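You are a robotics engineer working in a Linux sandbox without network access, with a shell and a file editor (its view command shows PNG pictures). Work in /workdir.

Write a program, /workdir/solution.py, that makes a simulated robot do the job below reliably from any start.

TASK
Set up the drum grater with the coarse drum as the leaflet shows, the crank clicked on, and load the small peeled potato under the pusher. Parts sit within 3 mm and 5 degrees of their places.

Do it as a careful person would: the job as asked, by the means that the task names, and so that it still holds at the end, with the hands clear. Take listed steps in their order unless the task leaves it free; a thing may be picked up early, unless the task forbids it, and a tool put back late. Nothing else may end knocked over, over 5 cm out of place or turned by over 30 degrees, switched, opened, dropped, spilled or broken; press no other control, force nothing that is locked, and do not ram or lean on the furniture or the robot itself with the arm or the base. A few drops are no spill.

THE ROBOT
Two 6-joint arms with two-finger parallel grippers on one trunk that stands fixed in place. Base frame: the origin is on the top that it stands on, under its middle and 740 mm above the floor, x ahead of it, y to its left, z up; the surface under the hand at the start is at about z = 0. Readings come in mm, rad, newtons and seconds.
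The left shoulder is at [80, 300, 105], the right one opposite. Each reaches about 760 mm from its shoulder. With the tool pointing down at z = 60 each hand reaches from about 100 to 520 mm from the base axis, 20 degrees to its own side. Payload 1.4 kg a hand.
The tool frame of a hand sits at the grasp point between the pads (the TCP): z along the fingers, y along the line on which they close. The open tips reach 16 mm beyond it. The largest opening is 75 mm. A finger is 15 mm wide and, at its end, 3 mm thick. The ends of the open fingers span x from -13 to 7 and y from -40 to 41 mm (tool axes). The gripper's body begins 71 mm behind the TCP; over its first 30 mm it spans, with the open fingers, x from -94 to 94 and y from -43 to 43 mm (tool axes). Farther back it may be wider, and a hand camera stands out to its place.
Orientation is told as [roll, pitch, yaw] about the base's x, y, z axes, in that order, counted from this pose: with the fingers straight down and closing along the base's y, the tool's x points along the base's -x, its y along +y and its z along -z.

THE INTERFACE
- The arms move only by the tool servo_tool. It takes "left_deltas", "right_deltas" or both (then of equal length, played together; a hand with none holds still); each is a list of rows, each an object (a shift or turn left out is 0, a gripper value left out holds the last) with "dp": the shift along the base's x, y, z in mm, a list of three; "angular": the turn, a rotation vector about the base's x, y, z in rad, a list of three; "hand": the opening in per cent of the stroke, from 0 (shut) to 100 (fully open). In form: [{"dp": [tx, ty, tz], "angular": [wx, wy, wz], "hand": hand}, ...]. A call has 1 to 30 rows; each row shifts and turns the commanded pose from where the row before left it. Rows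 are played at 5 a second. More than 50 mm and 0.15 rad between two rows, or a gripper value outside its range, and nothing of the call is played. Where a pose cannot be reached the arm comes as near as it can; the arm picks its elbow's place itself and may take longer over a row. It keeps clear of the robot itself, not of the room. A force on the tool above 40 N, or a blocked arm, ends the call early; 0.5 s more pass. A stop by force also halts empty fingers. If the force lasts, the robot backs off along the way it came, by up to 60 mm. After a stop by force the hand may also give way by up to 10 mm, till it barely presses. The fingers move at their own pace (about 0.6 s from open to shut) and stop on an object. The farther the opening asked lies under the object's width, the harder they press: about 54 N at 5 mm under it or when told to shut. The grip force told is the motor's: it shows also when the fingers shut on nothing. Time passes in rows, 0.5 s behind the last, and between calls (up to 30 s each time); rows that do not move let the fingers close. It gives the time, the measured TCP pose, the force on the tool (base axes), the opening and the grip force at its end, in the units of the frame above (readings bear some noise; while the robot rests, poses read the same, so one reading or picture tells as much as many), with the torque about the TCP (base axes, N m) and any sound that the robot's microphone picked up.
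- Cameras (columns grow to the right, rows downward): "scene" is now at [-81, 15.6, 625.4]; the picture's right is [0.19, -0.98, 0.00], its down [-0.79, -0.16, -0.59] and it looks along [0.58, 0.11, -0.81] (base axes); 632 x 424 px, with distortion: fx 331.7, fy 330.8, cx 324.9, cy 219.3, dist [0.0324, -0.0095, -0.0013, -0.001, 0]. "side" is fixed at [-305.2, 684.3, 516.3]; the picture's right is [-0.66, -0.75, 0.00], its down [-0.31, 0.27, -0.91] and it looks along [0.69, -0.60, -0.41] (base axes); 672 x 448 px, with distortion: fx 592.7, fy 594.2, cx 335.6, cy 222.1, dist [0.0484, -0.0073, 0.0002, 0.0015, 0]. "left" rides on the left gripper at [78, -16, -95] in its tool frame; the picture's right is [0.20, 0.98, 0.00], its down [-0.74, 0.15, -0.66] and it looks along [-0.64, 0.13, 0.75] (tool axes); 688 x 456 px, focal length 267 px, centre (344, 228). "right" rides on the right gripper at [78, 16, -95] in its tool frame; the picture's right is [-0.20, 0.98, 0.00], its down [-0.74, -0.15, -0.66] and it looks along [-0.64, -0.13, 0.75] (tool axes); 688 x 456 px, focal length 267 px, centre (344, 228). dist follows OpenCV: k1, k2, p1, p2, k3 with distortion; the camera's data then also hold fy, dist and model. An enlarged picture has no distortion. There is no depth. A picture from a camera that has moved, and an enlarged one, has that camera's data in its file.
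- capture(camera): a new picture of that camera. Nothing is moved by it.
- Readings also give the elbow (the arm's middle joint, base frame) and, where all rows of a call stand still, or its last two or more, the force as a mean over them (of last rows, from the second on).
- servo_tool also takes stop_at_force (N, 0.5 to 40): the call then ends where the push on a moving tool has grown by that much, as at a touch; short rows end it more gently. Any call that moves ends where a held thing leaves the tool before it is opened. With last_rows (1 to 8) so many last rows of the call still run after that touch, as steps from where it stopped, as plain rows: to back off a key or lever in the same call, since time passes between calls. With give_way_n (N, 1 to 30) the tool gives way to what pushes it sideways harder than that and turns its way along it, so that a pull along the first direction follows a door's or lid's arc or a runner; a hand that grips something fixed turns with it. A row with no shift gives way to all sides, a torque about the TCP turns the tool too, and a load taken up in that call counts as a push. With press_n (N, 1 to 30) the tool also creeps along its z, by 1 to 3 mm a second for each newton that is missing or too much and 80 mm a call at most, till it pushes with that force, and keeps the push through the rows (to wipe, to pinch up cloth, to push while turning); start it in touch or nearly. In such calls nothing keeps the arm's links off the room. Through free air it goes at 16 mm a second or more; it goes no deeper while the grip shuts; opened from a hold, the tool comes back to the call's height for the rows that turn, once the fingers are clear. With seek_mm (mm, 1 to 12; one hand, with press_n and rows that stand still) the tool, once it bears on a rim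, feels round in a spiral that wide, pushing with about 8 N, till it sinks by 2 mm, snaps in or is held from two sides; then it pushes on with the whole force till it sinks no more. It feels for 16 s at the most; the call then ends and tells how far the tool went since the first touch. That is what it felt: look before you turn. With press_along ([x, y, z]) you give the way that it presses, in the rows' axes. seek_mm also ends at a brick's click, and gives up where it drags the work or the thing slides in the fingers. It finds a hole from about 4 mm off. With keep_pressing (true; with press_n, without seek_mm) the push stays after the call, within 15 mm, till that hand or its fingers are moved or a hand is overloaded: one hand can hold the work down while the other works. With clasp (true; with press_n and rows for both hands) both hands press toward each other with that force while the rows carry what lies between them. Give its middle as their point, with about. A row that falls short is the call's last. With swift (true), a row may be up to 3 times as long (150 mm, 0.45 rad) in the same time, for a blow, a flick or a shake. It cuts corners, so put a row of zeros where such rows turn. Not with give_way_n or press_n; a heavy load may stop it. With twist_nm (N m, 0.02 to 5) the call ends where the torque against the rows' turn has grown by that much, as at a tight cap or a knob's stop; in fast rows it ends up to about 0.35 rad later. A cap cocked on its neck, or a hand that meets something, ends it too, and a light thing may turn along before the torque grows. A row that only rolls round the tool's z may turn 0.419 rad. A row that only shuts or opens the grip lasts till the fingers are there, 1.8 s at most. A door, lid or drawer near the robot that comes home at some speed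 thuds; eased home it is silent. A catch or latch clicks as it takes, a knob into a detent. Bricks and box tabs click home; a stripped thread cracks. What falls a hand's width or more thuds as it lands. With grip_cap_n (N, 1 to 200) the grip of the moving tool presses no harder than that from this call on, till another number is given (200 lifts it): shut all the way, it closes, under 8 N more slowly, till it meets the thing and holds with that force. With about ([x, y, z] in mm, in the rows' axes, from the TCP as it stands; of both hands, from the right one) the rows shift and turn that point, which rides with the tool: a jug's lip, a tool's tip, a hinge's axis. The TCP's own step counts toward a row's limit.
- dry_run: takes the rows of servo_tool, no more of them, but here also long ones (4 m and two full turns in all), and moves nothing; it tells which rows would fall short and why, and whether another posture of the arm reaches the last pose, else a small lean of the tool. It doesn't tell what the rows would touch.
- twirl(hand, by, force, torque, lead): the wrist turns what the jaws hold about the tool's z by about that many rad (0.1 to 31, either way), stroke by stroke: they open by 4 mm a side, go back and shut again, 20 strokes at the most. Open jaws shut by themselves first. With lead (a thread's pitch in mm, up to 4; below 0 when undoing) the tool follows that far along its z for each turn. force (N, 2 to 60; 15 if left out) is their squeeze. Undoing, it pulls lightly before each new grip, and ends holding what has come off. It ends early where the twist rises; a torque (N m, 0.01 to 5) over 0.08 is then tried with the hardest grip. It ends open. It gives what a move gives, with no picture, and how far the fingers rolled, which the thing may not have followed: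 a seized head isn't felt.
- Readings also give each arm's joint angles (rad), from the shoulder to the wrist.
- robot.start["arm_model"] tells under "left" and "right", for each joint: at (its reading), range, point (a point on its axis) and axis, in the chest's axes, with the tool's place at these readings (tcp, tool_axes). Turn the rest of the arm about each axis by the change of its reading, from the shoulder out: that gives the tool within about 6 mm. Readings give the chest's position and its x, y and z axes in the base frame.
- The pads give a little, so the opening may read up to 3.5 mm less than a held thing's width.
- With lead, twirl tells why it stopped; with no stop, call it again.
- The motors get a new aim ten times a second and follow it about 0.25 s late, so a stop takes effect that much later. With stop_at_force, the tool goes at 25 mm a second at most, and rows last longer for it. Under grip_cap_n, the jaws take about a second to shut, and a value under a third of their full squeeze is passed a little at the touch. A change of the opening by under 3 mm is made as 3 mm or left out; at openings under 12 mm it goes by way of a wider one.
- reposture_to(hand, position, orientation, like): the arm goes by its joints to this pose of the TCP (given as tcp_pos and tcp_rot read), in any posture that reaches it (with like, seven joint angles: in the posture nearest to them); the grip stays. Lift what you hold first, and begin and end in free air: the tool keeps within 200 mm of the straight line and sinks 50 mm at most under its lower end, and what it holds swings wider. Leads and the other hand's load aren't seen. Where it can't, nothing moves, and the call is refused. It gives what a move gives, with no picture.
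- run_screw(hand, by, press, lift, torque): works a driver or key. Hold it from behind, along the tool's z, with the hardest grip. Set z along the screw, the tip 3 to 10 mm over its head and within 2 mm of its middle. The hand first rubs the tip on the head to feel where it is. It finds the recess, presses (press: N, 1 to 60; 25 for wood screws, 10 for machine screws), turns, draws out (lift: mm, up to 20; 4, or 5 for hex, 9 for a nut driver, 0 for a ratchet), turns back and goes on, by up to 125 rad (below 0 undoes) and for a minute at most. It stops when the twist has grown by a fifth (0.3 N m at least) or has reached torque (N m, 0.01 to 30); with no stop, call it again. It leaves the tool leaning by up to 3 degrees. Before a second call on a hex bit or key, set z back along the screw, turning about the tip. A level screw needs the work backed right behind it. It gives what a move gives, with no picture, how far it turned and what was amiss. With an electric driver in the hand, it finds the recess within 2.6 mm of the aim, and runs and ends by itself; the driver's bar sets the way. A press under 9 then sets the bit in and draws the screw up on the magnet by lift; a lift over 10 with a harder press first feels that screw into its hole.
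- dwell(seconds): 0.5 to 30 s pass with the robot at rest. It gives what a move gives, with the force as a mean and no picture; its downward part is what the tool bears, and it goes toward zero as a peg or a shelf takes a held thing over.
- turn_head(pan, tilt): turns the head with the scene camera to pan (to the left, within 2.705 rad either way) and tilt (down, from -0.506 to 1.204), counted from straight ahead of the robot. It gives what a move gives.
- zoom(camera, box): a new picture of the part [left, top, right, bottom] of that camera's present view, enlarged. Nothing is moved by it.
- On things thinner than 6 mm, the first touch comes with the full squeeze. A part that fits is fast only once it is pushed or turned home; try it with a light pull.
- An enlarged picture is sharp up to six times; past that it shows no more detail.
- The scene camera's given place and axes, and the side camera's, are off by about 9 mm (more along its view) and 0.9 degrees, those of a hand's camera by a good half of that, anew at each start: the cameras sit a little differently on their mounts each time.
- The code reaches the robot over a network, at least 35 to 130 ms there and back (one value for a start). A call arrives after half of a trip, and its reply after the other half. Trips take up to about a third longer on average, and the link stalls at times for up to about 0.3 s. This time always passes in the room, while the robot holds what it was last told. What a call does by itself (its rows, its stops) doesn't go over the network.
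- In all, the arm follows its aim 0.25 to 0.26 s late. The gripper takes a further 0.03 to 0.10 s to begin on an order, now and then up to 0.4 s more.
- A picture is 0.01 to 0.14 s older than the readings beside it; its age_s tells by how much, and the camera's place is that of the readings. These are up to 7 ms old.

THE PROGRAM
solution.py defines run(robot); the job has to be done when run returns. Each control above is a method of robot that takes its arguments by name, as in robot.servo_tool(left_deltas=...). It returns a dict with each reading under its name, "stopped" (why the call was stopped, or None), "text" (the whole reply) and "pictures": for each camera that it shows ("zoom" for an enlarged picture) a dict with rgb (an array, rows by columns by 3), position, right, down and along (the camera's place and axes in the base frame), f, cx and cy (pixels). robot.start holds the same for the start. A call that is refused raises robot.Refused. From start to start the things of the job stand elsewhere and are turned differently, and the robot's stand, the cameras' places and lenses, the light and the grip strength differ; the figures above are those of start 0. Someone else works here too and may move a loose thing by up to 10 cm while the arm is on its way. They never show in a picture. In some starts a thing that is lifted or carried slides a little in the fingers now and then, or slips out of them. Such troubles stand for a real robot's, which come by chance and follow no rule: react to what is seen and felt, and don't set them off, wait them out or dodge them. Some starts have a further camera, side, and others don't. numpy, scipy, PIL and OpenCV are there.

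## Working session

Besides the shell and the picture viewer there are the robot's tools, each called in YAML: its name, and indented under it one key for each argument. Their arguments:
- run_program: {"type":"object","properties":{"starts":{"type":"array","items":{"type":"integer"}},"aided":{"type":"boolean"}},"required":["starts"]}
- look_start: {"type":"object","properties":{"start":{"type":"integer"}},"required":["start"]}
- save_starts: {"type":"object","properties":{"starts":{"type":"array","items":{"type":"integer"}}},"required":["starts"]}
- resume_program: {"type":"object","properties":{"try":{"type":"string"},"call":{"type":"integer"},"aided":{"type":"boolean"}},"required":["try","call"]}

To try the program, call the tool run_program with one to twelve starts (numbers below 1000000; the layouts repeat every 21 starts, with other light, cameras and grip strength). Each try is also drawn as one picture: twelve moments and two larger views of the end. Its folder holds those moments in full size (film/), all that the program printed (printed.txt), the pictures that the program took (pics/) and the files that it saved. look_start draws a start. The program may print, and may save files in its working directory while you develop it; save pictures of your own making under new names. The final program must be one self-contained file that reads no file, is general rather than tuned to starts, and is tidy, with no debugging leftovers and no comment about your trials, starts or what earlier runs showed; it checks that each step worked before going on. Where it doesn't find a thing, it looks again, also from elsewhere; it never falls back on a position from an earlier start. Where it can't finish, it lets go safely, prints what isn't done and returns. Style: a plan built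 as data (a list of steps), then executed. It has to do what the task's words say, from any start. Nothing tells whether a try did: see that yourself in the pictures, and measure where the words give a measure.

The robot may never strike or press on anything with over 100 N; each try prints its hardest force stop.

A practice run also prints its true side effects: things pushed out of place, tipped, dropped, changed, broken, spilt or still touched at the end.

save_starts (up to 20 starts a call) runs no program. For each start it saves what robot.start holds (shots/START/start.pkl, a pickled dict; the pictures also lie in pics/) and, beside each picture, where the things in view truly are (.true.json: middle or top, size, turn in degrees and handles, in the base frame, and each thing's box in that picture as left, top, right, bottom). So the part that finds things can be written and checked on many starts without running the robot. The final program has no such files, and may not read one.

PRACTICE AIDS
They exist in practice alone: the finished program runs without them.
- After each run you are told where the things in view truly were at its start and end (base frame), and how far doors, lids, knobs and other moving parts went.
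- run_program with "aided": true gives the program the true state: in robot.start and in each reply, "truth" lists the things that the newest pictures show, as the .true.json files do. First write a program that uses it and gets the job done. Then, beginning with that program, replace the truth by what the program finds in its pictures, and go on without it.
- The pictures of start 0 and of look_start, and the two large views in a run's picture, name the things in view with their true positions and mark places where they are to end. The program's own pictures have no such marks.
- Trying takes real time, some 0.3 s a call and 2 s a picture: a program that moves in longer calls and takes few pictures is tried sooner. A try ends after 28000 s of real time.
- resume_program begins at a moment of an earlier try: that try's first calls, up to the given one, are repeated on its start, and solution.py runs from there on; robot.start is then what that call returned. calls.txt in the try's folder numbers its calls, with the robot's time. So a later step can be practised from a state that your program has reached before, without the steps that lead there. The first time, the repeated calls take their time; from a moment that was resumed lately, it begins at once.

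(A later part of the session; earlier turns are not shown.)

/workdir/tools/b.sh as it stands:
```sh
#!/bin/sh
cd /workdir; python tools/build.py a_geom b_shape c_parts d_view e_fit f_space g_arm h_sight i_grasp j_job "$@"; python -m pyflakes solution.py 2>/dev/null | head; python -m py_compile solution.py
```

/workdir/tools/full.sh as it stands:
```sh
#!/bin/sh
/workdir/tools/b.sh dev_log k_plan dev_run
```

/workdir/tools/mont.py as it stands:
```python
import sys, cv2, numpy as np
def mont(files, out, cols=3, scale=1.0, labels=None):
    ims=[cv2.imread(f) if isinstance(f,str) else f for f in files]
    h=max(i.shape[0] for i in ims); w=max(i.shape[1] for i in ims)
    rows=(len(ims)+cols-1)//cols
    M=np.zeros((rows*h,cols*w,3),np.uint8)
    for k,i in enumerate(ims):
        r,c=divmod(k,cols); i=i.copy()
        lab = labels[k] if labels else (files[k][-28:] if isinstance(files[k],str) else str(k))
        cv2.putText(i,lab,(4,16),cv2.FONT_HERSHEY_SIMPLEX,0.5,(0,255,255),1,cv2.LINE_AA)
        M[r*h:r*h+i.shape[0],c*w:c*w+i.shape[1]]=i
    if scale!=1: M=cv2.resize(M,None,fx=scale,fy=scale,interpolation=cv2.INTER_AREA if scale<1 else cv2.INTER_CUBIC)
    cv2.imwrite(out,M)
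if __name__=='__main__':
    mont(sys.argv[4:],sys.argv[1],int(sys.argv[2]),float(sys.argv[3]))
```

```bash
cd /workdir; cat src/j_job.py | sed -n 331,624p; cat src/k_plan.py
```

```text
    def blocker(self, thing):
        """The loose part of the grater that has to go aside before a hand gets at a thing, if there is one."""
        def is_free(part, *apart):
            return any(np.isfinite(prospects(arm, part.name, grips(part.name, side, with_odd=True),
                                             variants(part.name, part.T), LIFT * Z,
                                             self.obstacles(arm, part, *apart), 0.3)).any()
                       for side, arm in self.arms.items())

        def distance(part):
            return np.linalg.norm(part.centre - thing.centre)

        near = [t for t in self.sight.things
                if t.name in SEATS and t is not thing and not t.parent and distance(t) < 220]
        if is_free(thing) or not is_free(thing, *near):
            return None
        return next((t for t in sorted(near, key=lambda t: (not is_free(thing, t), distance(t))) if is_free(t)), None)

    def fetch(self, name):
        """Gets a part into a hand in such a way that it can go to its seat; gives the arm."""
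        for _ in range(8):
            thing, arm = self.sight[name], next((arm for arm in self.arms.values() if arm.held), None)
            if arm is None:
                self.take_up(thing)
                continue
            legs = (self.itinerary(thing, strict).next_leg(arm, self.as_held(arm)) for strict in (1.0, 0.5))
            _, kind, *where = next((leg for leg in legs if np.isfinite(leg[0])), (np.inf, None))
            if not kind:
                self.goes = 2
                arm.tried += [T @ inv(thing.local) for T in self.origins]
                raise Trouble('the %s lies askew in the fingers' % name)
            if kind == 'seat':
                self.goes += 1
                return arm
            if kind == 'pass':
                self.hand_over(arm, *where)
            else:
                self.put_down(arm, *where)
                self.take_stock()
        raise Trouble('no grip on the %s leads to its place' % name)

    def free_hands(self, keep=None):
        """Sets down whatever is held, but for the part of this name."""
        for arm in self.arms.values():
            if arm.held and arm.held.name != keep:
                self.set_aside(arm)
                self.take_stock()

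    def insert(self, arm, backer=None):
        """Lines the held part up with its seat by eye, and feels it in; against a backer, till it clicks."""
        thing = arm.held
        seat, parent = SEATS[thing.name], self.sight[SEATS[thing.name].on]
        ends, extra, back = goals(thing.name, parent.T)
        cost = prospects(arm, thing.name, [self.as_held(arm)], ends, back, self.obstacles(arm), 0.3)[:, 0] + extra
        if not np.isfinite(cost.min()):
            raise Trouble('the %s lies askew in the fingers' % thing.name)
        if thing.name == 'potato':
            cost += 1.2 * (arm.opening - POTATO_MIDDLE) * ((ends @ inv(thing.local))[:, :3, 1] @ parent.T[:3, 1]) ** 2
        end = inv(parent.T) @ ends[cost.argmin()]

        def hand_at(distance):
            return parent.T @ shifted(end, (seat.short - distance) * seat.way) @ inv(thing.local)

        def lead():
            return apply(thing.local, seat.lead)

        def limit(distance):
            return seat.push if (distance < over + 7 if backer else over - 1 < distance < entry - 5) else seat.nudge

        arm.tried.append(hand_at(seat.short))
        self.travel(arm, arm.solve(hand_at(seat.clear + STAND_OFF)))
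        self.exits[arm] = [arm.hand.T]
        if not backer and seat.play < 2:
            self.watch(arm, hand_at(seat.short))
        self.check_hold(arm, parent)
        across, over = np.eye(3)[seat.way == 0], 18 if backer else 0 if seat.short else 5
        entry, clicks = seat.touch - seat.short + over, self.body.clicks
        for peck in PECKS[:None if seat.play < 2 else 2]:
            aside, way = parent.T[:3, :3] @ (peck @ across), parent.T[:3, :3] @ seat.way
            for distance in (5, 5, 5) if any(peck) else (10, 5, 5, 5):
                self.body.settle(arm, shifted(hand_at(seat.touch + distance), aside), lead(), way)
                self.see([thing, parent], arm)
                T = shifted(hand_at(seat.touch + distance), aside)
                off = np.linalg.norm(np.cross(apply(T, lead()) - apply(arm.hand.T, lead()), way))
                LOG.append('off %.1f %.1f' % (off, gap(T, arm.hand.T)[1] / DEG))  # DEV
                if distance < 10 and off < 1.0 and gap(T, arm.hand.T)[1] < 1.5 * DEG:
                    break
            left = self.body.advance(arm, shifted(hand_at(seat.short - over), aside), way, lead(), limit,
                                     lambda d: 1.0 if d > entry - 4 else 0.3, backer) - over
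            LOG.append('left %.1f' % left)  # DEV
            self.body.relax(*filter(None, (arm, backer)))
            if self.body.clicks > clicks if backer else left < max(4, 0.3 * (seat.touch - seat.short)):
                return
            self.body.line(arm, shifted(arm.hand.T, (left + seat.short - seat.touch - 8) * way), 4)
            self.check_hold(arm, parent)
        raise Trouble('the %s does not go in' % thing.name)

    def approach(self, thing, ways, poses, travel, sides=SIDE, levels=(1.0, 0.3)):
        """The best arm and way of those given to take hold of a part; the part is turned to suit it."""
        for strict in levels:
            costs = {side: prospects(self.arms[side], thing.name, ways(side), poses, travel,
                                     self.obstacles(self.arms[side], thing), strict) for side in sides}
            side = min(sides, key=lambda s: costs[s].min())
            if np.isfinite(costs[side].min()):
                start, k = np.unravel_index(costs[side].argmin(), costs[side].shape)
                thing.attach(thing.parent, poses[start])
                return self.arms[side], ways(side)[k]
        for arm in self.arms.values():
            arm.tried = []
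        if not thing.parent:
            self.sight.refute(thing, thing.T)
        raise Trouble('no hand gets at the %s' % thing.name)

    def bear_on(self, thing, sides=SIDE):
        """Brings the fingertips of a hand just before the place where a part is pushed home; gives the arm."""
        way = thing.parent.T[:3, :3] @ SEATS[thing.name].way
        arm, grip = self.approach(thing, functools.partial(pushes, thing.name), variants(thing.name, thing.T),
                                  max(0, miss(thing)[0]) * way, sides)
        self.reach(arm, thing, grip._replace(local=shifted(grip.local, -6 * way @ thing.T[:3, :3])))
        self.exits[arm].insert(0, arm.hand.T)
        return arm

    def push(self, arm, thing, force, backer=None):
        """Pushes a part along its way with the fingertips till it goes no farther."""
        way, short = thing.parent.T[:3, :3] @ SEATS[thing.name].way, max(0, miss(thing)[0])
        lead = apply(inv(arm.hand.T), apply(thing.T, self.grips[arm].point) - 6 * way)
        spare = 4 + 0.35 * force
        left = self.body.advance(arm, shifted(arm.hand.T, (6 + short + spare) * way), way, lead,
                                 lambda d: force, lambda d: 0.7, backer)
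        thing.local = shifted(thing.local, np.clip(short + spare - left, 0, short) * SEATS[thing.name].way)
        reseat(thing, 0.7, 2.5)

    def brace_drum(self):
        """Bears on the drum's rim, so that the drum stays in while the crank is pushed on; gives the arm."""
        backer = self.bear_on(self.sight['drum'], ['left'])
        self.push(backer, self.sight['drum'], 2)
        return backer

    # The steps

    def base_way(self, base):
        """Poses through which the base can slide and turn to stand well for the work."""
        others = [t for t in (*self.sight.things, *FEET, TRUNK) if base not in t.lineage()]
        here, yaw = base.T[:3, 3], yaw_of(base.T)
        rim = base.shape.solids[0].corners[:24] * (1, 1, 0)
        rim = np.concatenate([np.linspace(rim, np.roll(rim, 1, 0), 7).reshape(-1, 3)[::2] + h * Z for h in (5, 30)])

        def room(poses):
            points = apply(np.array(poses), rim).reshape(-1, 3)
            heights = np.min([t.shape.height_over(apply(inv(t.T), points)) for t in others], 0)
            return heights.reshape(len(poses), -1).min(1)

        def leg(a, b, yaw_a, yaw_b):
            count = int(max(np.linalg.norm(b - a) / 9, abs(yaw_b - yaw_a) / (9 * DEG))) + 1
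            return [pose(a + t * (b - a), rot((yaw_a + t * (yaw_b - yaw_a)) * Z))
                    for t in np.arange(1, count + 1) / count]

        grid = here + np.array([at(x, y) for x in range(-120, 121, 8) for y in range(-104, 105, 8)])
        free = room([pose(spot, rot(BASE_YAW * Z)) for spot in grid])
        cost = (np.abs(grid[:, 0] - np.clip(grid[:, 0], *BASE_REACH)) + 3 * np.maximum(0, 22 - free)
                + 0.15 * np.linalg.norm(grid - here, axis=1) + np.where(free > 6, 0, 1e3))
        there, swing = grid[cost.argmin()], wrap(BASE_YAW - yaw)
        if abs(swing) < 12 * DEG and np.linalg.norm(there - here) < 21:
            return []
        best, least = None, room([base.T])[0] - 1
        for pivot in grid[np.argsort(cdist(grid, [here, there]).sum(1))][:400:3]:
            for end in (yaw + swing, yaw + swing - math.copysign(2 * math.pi, swing))[:1 + (abs(swing) > 2.4)]:
                turning = leg(pivot, pivot, yaw, end)
                way = leg(here, pivot, yaw, yaw) + turning + leg(pivot, there, end, end)
                worth = min(room(turning).min(), 16) - 0.12 * len(way)
                if (best is None or worth > best[0]) and room(way).min() > min(least, 5):
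                    best = worth, way
        if best is None:
            raise Trouble('there is no room to turn the base')
        return best[1]

    def set_base(self, name):
        """Slides the base round by its post, most of its weight taken off."""
        base = self.sight[name]
        for _ in range(5):
            way, choices = self.base_way(base), []
            if not way:
                return
            for side, arm in self.arms.items():
                ways = [g for g in grips('base', side) if g.local[2, 2] < -0.75]
                cost = prospects(arm, 'base', ways, np.array([base.T] + way), at(), self.obstacles(arm, base))
                for grip, along in zip(ways, cost.T):
                    count = int(np.cumprod(np.isfinite(along)).sum())
                    choices.append((count - 0.5 * along[:count].max(initial=0), count, side, grip))
            _, count, side, grip = max(choices, key=lambda choice: choice[0])
            if count < 2:
                raise Trouble('no hand can take the base by its post')
            arm = self.arms[side]
            self.reach(arm, base, grip, 2.5)
            self.close_on(arm, base, grip, 200)
            held = inv(base.T) @ arm.hand.T
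            lift = wrench_at(arm.hand.T, apply(base.T, at(35)), 7 * Z)
            try:
                self.body.drag(arm, [T @ held for T in way[:count - 1] + way[count - 2:count - 1]],
                               lift * (1, 1, 1, 0, 0, 0), [0, 1, 5], np.array([12, 12, 1200]))
            finally:
                T = arm.hand.T @ inv(held)
                base.local = pose(T[:3, 3] * (1, 1, 0), rot(yaw_of(T) * Z))
                loosen(base, level_slack(4, 4))
            self.let_go(arm)
            self.see([base], arm)
            self.park(arm)
        raise Trouble('the base does not come round')

    def fit(self, name):
        """Puts a part on its seat."""
        arm = self.fetch(name)
        thing, seat = arm.held, SEATS[name]
        self.insert(arm)
        self.let_go(arm, self.sight[seat.on])
        if name == 'potato':
            self.sight.forget(thing)
            return self.peek()
        if seat.way[2]:
            thing.local = shifted(thing.local, miss(thing)[0] * seat.way)
        reseat(thing, 0.5, 2.5)
        self.see([thing, thing.parent], arm)

    def push_home(self, name):
        thing = self.sight[name]
        arm = self.bear_on(thing)
        self.push(arm, thing, SEATS[name].push)
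        self.body.relax(arm)
        self.leave(arm)
        self.see([thing, thing.parent], arm)

    def slide_on_crank(self, name):
        """Pushes the crank on by its knob, against the other hand."""
        arm = self.fetch(name)
        crank = arm.held
        self.insert(arm, self.brace_drum())
        self.is_clicked = True
        self.let_go(arm, self.sight['housing'])
        self.sight.forget(crank)

    def click_crank(self, name):
        """Pushes the crank's hub with the fingertips, against the other hand, till it clicks or will go no farther."""
        backer, crank, clicks = self.brace_drum(), self.sight[name], self.body.clicks
        arm = self.bear_on(crank, ['right'])
        self.push(arm, crank, SEATS[name].push + 4, backer)
        self.body.relax(arm, backer)
        self.leave(arm)
        self.see([crank, crank.parent], arm)
        self.is_clicked = self.body.clicks > clicks or miss(crank)[0] < 1.2

    def hang_crank(self, name):
        """Takes the knob lightly and brings it under the shaft; a little past, for the drum's play springs back."""
        crank, seat = self.sight[name], SEATS[name]
        past = turn(math.copysign(1.8 * DEG, -apply(crank.local, KNOB)[1]) * X)

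        def home():
            return crank.parent.T @ shifted(seat.local @ past, -miss(crank)[0] * seat.way)

        def swing():
            return apply(home(), KNOB) - apply(crank.T, KNOB)

        def ways(side):
            return [grip for grip in grips(name, side) if grip.point is KNOB and abs(grip.local[1, 1]) > 0.45]

        arm, grip = self.approach(crank, ways, crank.T[None], swing())
        self.reach(arm, crank, grip)
        self.close_on(arm, crank, grip, 6)
        for _ in range(3):
            self.see([crank, crank.parent], arm)
            LOG.append('knob off %.1f' % miss(crank)[1])  # DEV
            if np.linalg.norm(swing()) < 1.3:
                break
            self.body.settle(arm, shifted(arm.hand.T, swing()))
            crank.attach(crank.parent, home())
            loosen(crank, slack(0, (3, 0, 0)))
        self.let_go(arm)
        self.see([crank, crank.parent], arm)

    # What has been reached

    def base_stands(self, name):
        base = self.sight.get(name)
        return bool(base) and (any(thing.parent is base for thing in self.sight.things) or not self.base_way(base))

    def is_on(self, name):
        return self.sight.is_on(name)

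    def is_home(self, name):
        return self.is_on(name) and miss(self.sight[name])[0] < (4 if name == 'pusher' else 2)

    def is_in_line(self, name):
        return self.is_on(name) and miss(self.sight[name])[1] < (3.2 if name == 'crank' else 2.3)

    def has_clicked(self, name):
        return self.is_clicked
# ----------------------------------------------------------------------------
# The plan
# ----------------------------------------------------------------------------

# What a step is to do, how, with which part, how that is told, how often it is tried,
# and whether the later steps can go on without it.
Step = collections.namedtuple('Step', 'aim skill part is_done tries can_wait')
PLAN = [
    Step('turn the base to face the hands', Job.set_base, 'base', Job.base_stands, 4, True),
    Step('set the bowl on the base', Job.fit, 'bowl', Job.is_on, 9, False),
    Step('centre the bowl in its ring', Job.fit, 'bowl', Job.is_in_line, 2, True),
    Step('set the housing on the post', Job.fit, 'housing', Job.is_on, 9, False),
    Step('press the housing down', Job.push_home, 'housing', Job.is_home, 2, True),
    Step('start the pin in its hole', Job.fit, 'pin', Job.is_on, 9, False),
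    Step('push the pin home', Job.push_home, 'pin', Job.is_home, 4, True),
    Step('slide the coarse drum in', Job.fit, 'drum', Job.is_on, 9, False),
    Step('push the drum home', Job.push_home, 'drum', Job.is_home, 4, True),
    Step('push the crank on the shaft', Job.slide_on_crank, 'crank', Job.is_on, 9, False),
    Step('click the crank home', Job.click_crank, 'crank', Job.has_clicked, 3, True),
    Step('hang the crank straight down', Job.hang_crank, 'crank', Job.is_in_line, 3, True),
    Step('load the potato', Job.fit, 'potato', Job.is_on, 9, False),
    Step('set the pusher in the hopper', Job.fit, 'pusher', Job.is_on, 9, False),
    Step('ease the pusher down on the potato', Job.push_home, 'pusher', Job.is_home, 1, True),
]


def run(robot):
    job, tries = Job(robot), collections.Counter()
    succeeds(job.unfold)
    while any(succeeds(job.take_stock) for _ in range(4)):
        open_steps = [step for step in PLAN if not step.is_done(job, step.part)]
        step = next((s for s in open_steps if tries[s] < s.tries or not s.can_wait), None)
        if step is None or tries[step] == step.tries:
            break
        tries[step] += 1
        if succeeds(job.free_hands, step.part) and succeeds(step.skill, job, step.part):
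            for arm in job.arms.values():
                arm.shy, arm.tried = 0.0, []
    succeeds(job.free_hands)
    for step in PLAN:
        if not step.is_done(job, step.part):
            print('Not done: %s.' % step.aim)
```

```bash
cd /workdir; cat src/e_fit.py; cat tools/t54.py; sed -n 1,60p src/c_parts.py
```

```text
def slack(mm, degrees):
    """How far a pose may be off: standard deviations along and about three axes."""
    return np.diag(np.concatenate([np.broadcast_to(mm, 3), np.broadcast_to(degrees, 3) * DEG]))


def level_slack(mm, degrees):
    return slack((mm, mm, 0), (0, 0, degrees))


def match_template(maps, layers, pixels, weights, low, span):
    """Sums the maps under a set of points for every shift from low to low + span."""
    total = np.zeros(span[::-1], np.float32)
    height, width = maps[0].shape
    for layer, (x, y), weight in zip(layers, (np.rint(pixels).astype(int) + low).tolist(), weights):
        x0, y0, x1, y1 = max(x, 0), max(y, 0), min(x + span[0], width), min(y + span[1], height)
        if x0 < x1 and y0 < y1:
            total[y0 - y:y1 - y, x0 - x:x1 - x] += weight * maps[layer][y0:y1, x0:x1]
    return total


def template(trace, shrink):
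    """Points to match for a trace: (index in the trace, layer, offset in pixels, weight)."""
    index = np.arange(len(trace))
    direction = np.arctan2(trace.normal[:, 1], trace.normal[:, 0]) / math.pi * DIRECTIONS
    tinted = index[trace.outline & (trace.colour != COLOURS.index('steel'))][::2]
    return (np.concatenate([index, tinted]),
            np.concatenate([np.rint(direction).astype(int) % DIRECTIONS, DIRECTIONS + trace.colour[tinted]]),
            np.concatenate([0 * trace.normal, -(1.5 + shrink) * trace.normal[tinted]]),
            np.concatenate([np.full(len(index), 1 / len(index)), np.full(len(tinted), 0.4 / max(len(tinted), 1))]))


class Fit:
    """Moves frames, each within its slack, till the things' lines lie on the pictures' edges."""

    def __init__(self, slacks, scenery):
        self.scenery, self.free, count = scenery, {}, 0
        for f, S in slacks.items():
            S = S[:, np.abs(S).sum(0) > 0]
            self.free[f] = f.local, S, slice(count, count + S.shape[1])
            count += S.shape[1]
        self.u, self.information = np.zeros(count), np.eye(count)
        self.pairs, self.support = [], {}

    def set(self, u):
        self.u = u
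        for f, (start, S, part) in self.free.items():
            f.local = nudged(start, S @ u[part])

    def motion(self, points, thing, observer):
        """How points on a thing move against an observer, by the unknowns."""
        out = np.zeros((len(points), 3, len(self.u)))
        for sign, lineage in ((1, thing.lineage()), (-1, observer.lineage())):
            for f in lineage:
                if f in self.free:
                    _, S, part = self.free[f]
                    R = f.parent.T[:3, :3] if f.parent else np.eye(3)
                    swing = np.cross((R @ S[3:]).T, (points - f.T[:3, 3])[:, None])
                    out[:, :, part] += sign * (R @ S[:3] + swing.transpose(0, 2, 1))
        return out

    def flow(self, trace):
        """How a trace's pixels move by the unknowns."""
        camera = trace.view.camera
        points = apply(trace.thing.T, trace.own)
        local = apply(inv(camera.T), points)
        moves = camera.T[:3, :3].T @ self.motion(points, trace.thing, camera)
        return trace.scale[:, None, None] * (moves[:, :2] - (local[:, :2] / local[:, 2:])[..., None] * moves[:, 2:])

    def scan(self, trace, most=3):
        """The best few coarse matches of a trace within what is still unknown."""
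        root = np.linalg.cholesky(np.linalg.inv(self.information))
        flow = self.flow(trace) @ root
        drift = flow.mean(0)
        spread = drift @ drift.T + np.eye(2)
        to_shift = drift.T @ np.linalg.inv(spread)
        bend = ((flow - drift) @ (np.eye(len(self.u)) - to_shift @ drift)).reshape(-1, len(self.u))
        _, size, modes = np.linalg.svd(bend, full_matrices=False)
        size, modes = size[:4] / math.sqrt(len(trace)), modes[:4]
        window = np.minimum(3 * np.sqrt(np.diag(spread)), 260)
        if window.max() < 5 and size[0] < 1.5:
            return [self.u]
        shrink = int(np.clip(max(window.max() / 28, size[0] / 2.5), 1, max(1, np.ptp(trace.pixels, axis=0).max() / 36)))
        step = 1.3 * shrink / np.maximum(size, 1e-3)
        while np.prod(2 * np.floor(2.6 / step) + 1) > 140:
            step *= 1.15
        reach = np.ceil(window / shrink).astype(int)
        shifts = shrink * np.stack(np.meshgrid(*(np.arange(-r, r + 1) for r in reach)), -1)
        far = np.einsum('...i,ij,...j', shifts, np.linalg.inv(spread), shifts)
        index, layers, offsets, weights = template(trace, shrink)
        found = []
        for amounts in itertools.product(*(np.arange(-(2.6 // s), 2.6 // s + 1) * s for s in step)):
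            if np.linalg.norm(amounts) < 3:
                v = modes.T @ amounts
                pixels = ((trace.pixels + flow @ v)[index] + offsets + 0.5) / shrink - 0.5
                score = match_template(trace.view.search_maps(shrink), layers, pixels, weights, -reach, 2 * reach + 1)
                score = score - 0.008 * (far + v @ v)
                for _ in range(2):
                    at = np.unravel_index(score.argmax(), score.shape)
                    found.append((score[at], v + to_shift @ shifts[at]))
                    score = np.where(np.abs(shifts - shifts[at]).max(-1) < 3 * shrink, -1, score)
        chosen = []
        for _, v in sorted(found, key=lambda item: -item[0]):
            if all(np.sqrt(((flow @ (v - w)) ** 2).sum(1).mean()) > 2.5 * shrink for w in chosen):
                chosen.append(v)
                if len(chosen) == most:
                    break
        return [self.u + root @ v for v in chosen]

    def polish(self, pairs, mean, information, spreads, count=300):
        """Settles on the nearest edges; gives the information after it and each pair's support.

        Each match has two more unknowns of its own: the thing may show a little swollen or scaled.
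        """
        known, size = len(self.u), len(self.u) + 2 * len(pairs)
        prior, support = np.eye(size), dict.fromkeys(pairs, 0.0)
        prior[:known, :known] = information
        for spread in spreads:
            terms = []
            for k, (view, thing) in enumerate(pairs):
                trace = Trace(view, thing, self.scenery, count)
                if len(trace) >= 8:
                    trace.find_edges(int(2.5 * spread + 2))
                    rough = ROUGHNESS.get(thing.name, 0.1) * trace.scale
                    rows = np.zeros((len(trace), size))
                    rows[:, :known] = np.einsum('ni,nij->nj', trace.normal, self.flow(trace))
                    rows[:, known + 2 * k] = trace.outline * np.hypot(0.3, rough)
                    rows[:, known + 2 * k + 1] = 0.003 * (trace.normal * (trace.pixels - trace.pixels.mean(0))).sum(1)
                    terms.append((trace, rows, rough, min(1, 40 / len(trace)) / (0.3 ** 2 + rough ** 2)))
            step, away = np.zeros(size), np.append(mean - self.u, np.zeros(size - known))
            for width in spread * np.array([1, 1, 1, 0.8, 0.8, 0.65, 0.65]):
                total, pull = prior.copy(), prior @ (away - step)
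                for trace, rows, rough, worth in terms:
                    miss, sure = trace.weigh(rows @ step, np.maximum(width, rough)[:, None])
                    weighted = rows.T * (sure * worth / max(1, width))
                    total += weighted @ rows
                    pull += weighted @ miss
                step = step + np.linalg.solve(total, pull)
            self.set(self.u + step[:known])
            for trace, rows, rough, _ in terms:
                miss = (trace.offsets - (rows @ step)[:, None]) / np.maximum(0.9, 0.2 * trace.scale + rough)[:, None]
                support[trace.view, trace.thing] = float((trace.good * np.exp(-0.5 * miss ** 2)).max(1).mean())
        return np.linalg.inv(np.linalg.inv(total)[:known, :known]), support

    def lock(self, view, thing, needed=0.3):
        """Finds a thing in a view, and keeps the match if enough of its lines are there."""
        trace = Trace(view, thing, self.scenery, 110)
        if len(trace) < 14:
            return False
        mean, results = self.u, []
        for start in self.scan(trace):
            self.set(start)
            information, support = self.polish([(view, thing)], mean, self.information, (4, 2, 1.2), 200)
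            off = self.u - mean
            results.append((support[view, thing] - 0.004 * off @ self.information @ off, self.u, information))
        score, u, information = max(results, key=lambda result: result[0])
        self.support[view, thing] = score
        self.set(u if score >= needed else mean)
        if score >= needed:
            self.information = information
            self.pairs.append((view, thing))
        return score >= needed

    def finish(self):
        """Settles all matches together."""
        count = len(self.u)
        self.information, support = self.polish(self.pairs, np.zeros(count), np.eye(count), (1.6, 1.0), 500)
        self.support.update(support)


def match(slacks, scenery, views, things, around):
    """Fits frames to views of things, and of those around them; in another order if the first leaves doubt.

    slacks holds one or more choices of slack for each frame; a later one is tried where an earlier one fails.
    Gives the best fit, and the pairs of a view and a thing that it should have matched.
    """
    def rank(thing, level):
        return level > 0 and thing not in things, -thing.shape.radius

    shares = {}
    for view, thing in itertools.product(views, [*things, *around]):
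        trace = Trace(view, thing, scenery, 110)
        if len(trace) >= 14 and (len(trace) > 0.3 * trace.unhidden or trace.share > 0.2):
            shares[view, thing] = math.sqrt(trace.share) * (1 if thing in things else 0.3)
    wanted, results = [pair for pair in shares if pair[1] in things], []
    ranked = sorted(views, key=lambda view: -sum(shares.get((view, thing), 0) for thing in things))
    for level, choice in enumerate(slacks):
        for first in ranked:
            order = sorted(ranked, key=lambda view: view is not first)
            fit = Fit(choice, scenery)
            for pair in itertools.product(order, sorted([*things, *around], key=lambda t: rank(t, level))):
                if pair in shares:
                    fit.lock(*pair, 0.45 if pair not in wanted else 0.22 if pair[1].name in ROUGHNESS else 0.33)
            fit.finish()
            worth = sum(fit.support[pair] * shares[pair] for pair in fit.pairs) - 0.003 * fit.u @ fit.u - 0.05 * level
            least = min([fit.support.get(pair, 0) for pair in wanted], default=1) * (fit.u @ fit.u < 45)
            results.append((worth, least, fit.u, fit))
            fit.set(0 * fit.u)
            if least > 0.58:
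                break
        _, least, u, fit = max(results, key=lambda result: result[0])
        if least > 0.45:
            break
    fit.set(u)
    return fit, wanted
# head calibration again: supports of the plates, and the shift of the head
from ss import *
ims=[];lab=[]
for run in sys.argv[1:]:
    S,view=setup(run,1); was=S.head.T
    P=pictures(run); S.head.local=camera_pose(pic([p for p in P if p[2].endswith('scene.png')][0][2])); S.head.slack=slack(9,0.9)
    S.things=[]
    for name in FLAT:
        for _ in range(1+(name in FLAT[:2])): S.search(Frame(name,shape=SHAPES[name]),view)
    F=Fit.finish; out=[]
    def fin(self): F(self); out.append(self)
    Fit.finish=fin; S.calibrate(view); Fit.finish=F; fit=out[0]
    print(run,' '.join('%s%d'%(t.name[:3],100*s) for (_,t),s in fit.support.items()),'u',np.round(fit.u[:6],1),'vs run',np.round(gap(was,S.head.T),3),'base',np.round(S['base'].centre,1),flush=True)
    im=view.rgb[...,::-1].copy()
    for t in S.plates:
        for p in Trace(view,t,S.scenery(),300).pixels: cv2.circle(im,tuple(np.rint(p*16).astype(int).tolist()),10,(255,0,255),-1,cv2.LINE_AA,4)
    for t in S.plates:
        c=np.clip(view.project(t.centre).astype(int)-(170,110),0,view.size-(340,220)); ims.append(im[c[1]:c[1]+220,c[0]:c[0]+340]); lab.append(run)
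mont(ims,'/workdir/view/a.jpg',2,2.2,lab)
# ----------------------------------------------------------------------------
# The things of the job, and the robot's own body
# ----------------------------------------------------------------------------

def at(x=0.0, y=0.0, z=0.0):
    return np.array([x, y, z], float)


def drum_shape(colour):
    return Shape(lathe(colour, [(0, 29.5), (8.1, 29.5)], X).mark(circle(at(), 23.8, X), -X),
                 lathe('steel', [(8.1, 26.3), (74, 26.3)], X),
                 lathe(colour, [(74, 26.8), (80.2, 26.8), (83.7, 23.8)], X),
                 lathe(colour, [(83.7, 5.8), (104, 5.8), (107, 4)], X, corners=24))


def with_pin_holes(solid, x, y, z):
    for sign in (1, -1):
        solid.mark(circle(at(x, sign * y, z), 4.1, Y, 16), sign * Y)
    return solid


def hopper():
    solid = block('cream', (-29, 29), (-27, 27), (62, 156)).mark(oblong(at(z=156), 52, 48), Z)
    for sign in (1, -1):
        solid.mark(np.array([at(29 * sign, y, z) for y, z in ((24, 62), (24, 156), (-24, 156), (-24, 62))]), sign * X)
    return solid


def plate_shape():
    plate = block('black', (-35.7, 34), (-99.4, 99.4), (0, 0.7), 8.8)
    for x, y in itertools.product((-20.8, 19.2), (-96.2, -49.8, 49.8, 96.2)):
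        plate.mark(circle(at(x, y, 0.7), 3, Z, 12), Z)
    return Shape(plate, lathe('black', [(0, 42), (64, 42)], corners=12, lines=False))


def leaflet_shape():
    """A card that leans back on a stand, its foot on the y axis."""
    up, out = at(0.451, 0, 0.893), at(-0.893, 0, 0.451)

    def outline(low, high, right, left):
        return np.array([low * up + left * Y, low * up + right * Y, high * up + right * Y, high * up + left * Y])

    card = Solid('cream', [outline(2, 305, -210, 210) - out, outline(2, 305, -210, 210)])
    for panel in ((11, 275, -201, 201), (100, 188, -201, 0), (100, 188, 0, 201)):
        card.mark(outline(*panel), out)
    return Shape(card, Solid('cream', [oblong(at(100), 190, 416), oblong(at(154, 0, 266), 30, 416)], False))


SHAPES = {
    'base': Shape(
        block('green', (-95, 95), (-58, 58), (0, 13.8), 24.6),
        lathe('green', [(13.8, 41.1), (17.6, 41.1)], origin=at(-36)),
        block('green', (20.3, 69.7), (-23.7, 23.7), (13.8, 80), 4),
        with_pin_holes(Solid('green', [oblong(at(45, 0, z), 36 - c, 34 - c)
                                       for z, c in ((80, 0), (99.8, 0), (104, 5.8))]), 45, 17, 92)),
    'housing': Shape(
        with_pin_holes(block('cream', (-25, 25), (-24, 24), (0, 33.1)), 0, 24, 12.1),
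        lathe('cream', [(-42.2, 31.7), (40.1, 31.7)], X, at(z=62))
        .mark(circle(at(-42.2, 0, 62), 27.6, X), -X).mark(circle(at(40.1, 0, 62), 6.6, X, 16), X),
        hopper()),
```

```bash
cd /workdir; export OMP_NUM_THREADS=1; tools/full.sh; cat tools/ss.py; ls runs | grep -E '^0(2[89]|3[0-9]|4[01])' | tr '\n' ' '; cd tools; time python t54.py 041_start1023 041_start1022 041_start1024
```

```text
# offline search: python ss.py part RUN_startN:stateN ...   (the survey or seek that ended at that state)
from t8 import *
import json,glob
from mont import mont
def pictures(run):
    calls=[l.split() for l in open('/workdir/runs/%s/calls.txt'%run) if l[0].isdigit()]
    files=sorted([f for f in glob.glob('/workdir/runs/%s/pics/*.png'%run) if '/000_' not in f],key=lambda f:int(f.split('/')[-1].split('_')[0]))
    return [(int(c[0]),c[3],f) for c,f in zip([c for c in calls if c[3] in('capture','zoom')],files)]
def pic(f):
    d=json.load(open(f[:-3]+'json')); d['rgb']=cv2.imread(f)[...,::-1].copy(); return d
def setup(run,n):
    st=pickle.load(open('/workdir/runs/%s/state%03d.pkl'%(run,n),'rb')); P=[p for p in pictures(run) if p[0]<=st['call']]
    k=max(i for i,p in enumerate(P) if p[1]=='capture'); name=P[k][2].split('_')[-1][:-4]
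    S=Sight.__new__(Sight); S.things=[Frame(a,T,SHAPES[a]) for a,T,p in st['things']]
    for t,(a,T,p) in zip(S.things,st['things']):
        if p and not p.endswith('hand'): t.attach(S[p],T)
    S.plates=[Frame(s+' plate',pose(column(s)*[1,1,0]),SHAPES['plate']) for s in SIDE]; S.arms=ARMS; S.cradles={}; S.refuted=[]; S.before={}
    for a in ARMS:
        q,a.opening,C,_=st['arms'][a.side]; a.read=q; a.errors*=0; a.lash*=0; a.modes=error_modes(a.side,q); a.place(); a.camera.local=inv(a.hand.T)@C
    S.head=Frame('scene',st['head']); S.head.slack=st['head_slack']
    cam=S.head if name=='scene' else [a for a in ARMS if a.side==name][0].camera
    whole=View(cam,pic(P[k][2])); size=3 if name=='scene' else 2
    return S,View(cam,stitch(whole,[pic(p[2]) for p in P[k+1:k+1+size*size]],size),whole.white)
if __name__=='__main__':
  ims=[]; lab=[]
  for arg in sys.argv[1:]:
    name,run,n=arg.split(':'); S,view=setup(run,int(n)); old=S.get(name); t0=time.time()
    if old: S.forget(old)
    if view.camera is not S.head and not os.environ.get('NOCAL'):
        h=view.camera.parent; known=[t for t in S.things if t.name not in ROUGHNESS]
        for t in known: loosen(t,level_slack(1.5,0.5))
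        fit,_=match([{f:f.slack for f in (h,*known)}],S.scenery(),[view],[],known)
        print('  cal',' '.join('%s%d'%(t.name[:3],100*s) for (_,t),s in fit.support.items()),np.round(fit.u[:6],1))
    th=Frame(name,shape=SHAPES[name]); ok=S.search(th,view)
    print(arg,view.camera.name,'was',old and np.round(old.centre),'now',ok and (np.round(th.centre),np.round(th.T[2,:3],2),round(th.support,2)),'%.0fs'%(time.time()-t0),flush=True)
    im=view.rgb[...,::-1].copy()
    if ok:
        for p in Trace(view,th,S.scenery(),200).pixels: cv2.circle(im,tuple(np.rint(p*16).astype(int).tolist()),8,(255,0,255),-1,cv2.LINE_AA,4)
        c=np.clip(view.project(th.centre).astype(int)-(140,110),0,view.size-(280,220)); im=im[c[1]:c[1]+220,c[0]:c[0]+280]
    else: im=cv2.resize(im,(280,220),interpolation=cv2.INTER_AREA)
    ims.append(im); lab.append(arg[-12:])
  mont(ims,'/workdir/view/%s.jpg'%os.environ.get('O','a'),min(5,len(ims)),1.2,lab)
028_start1 028_start2 028_start4 028_start8 029_start47 029_start52 029_start54 029_start6 029_start60 030_start45 030_start49 030_start51 030_start53 030_start57 031_start13 031_start14 031_start16 031_start17 031_start19 032_start16 033_start41 033_start55 033_start56 033_start58 033_start59 034_start0 034_start1 034_start2 034_start41 034_start8 035_start61 035_start63 035_start64 035_start65 036_start16 037_start64 038_start67 038_start68 038_start69 038_start70 039_start1008 039_start1009 039_start1010 039_start1012 039_start1014 040_start1016 040_start1017 040_start1018 040_start1019 040_start1020 041_start1021 041_start1022 041_start1023 041_start1024 041_start1025 041_start1023 boa85 boa73 lea74 lea68 bas72 lef48 rig47 u [-1.2  0.6 -1.1  0.1 -0.1  0.5] vs run [0. 0.] base [ 240.8 -138.6   52. ]
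041_start1022 boa71 boa71 lea67 lea70 bas64 lef83 rig84 u [-0.5 -0.4  0.3  0.6 -0.7  1.1] vs run [0. 0.] base [357.2  35.2  52. ]
041_start1024 boa69 boa57 lea77 lea62 bas60 lef72 rig77 u [-0.9  0.3  0.4  0.5  0.1 -0.6] vs run [0. 0.] base [ 268.1 -128.3   52. ]
real	0m35.365s
user	0m34.996s
sys	0m0.552s
```

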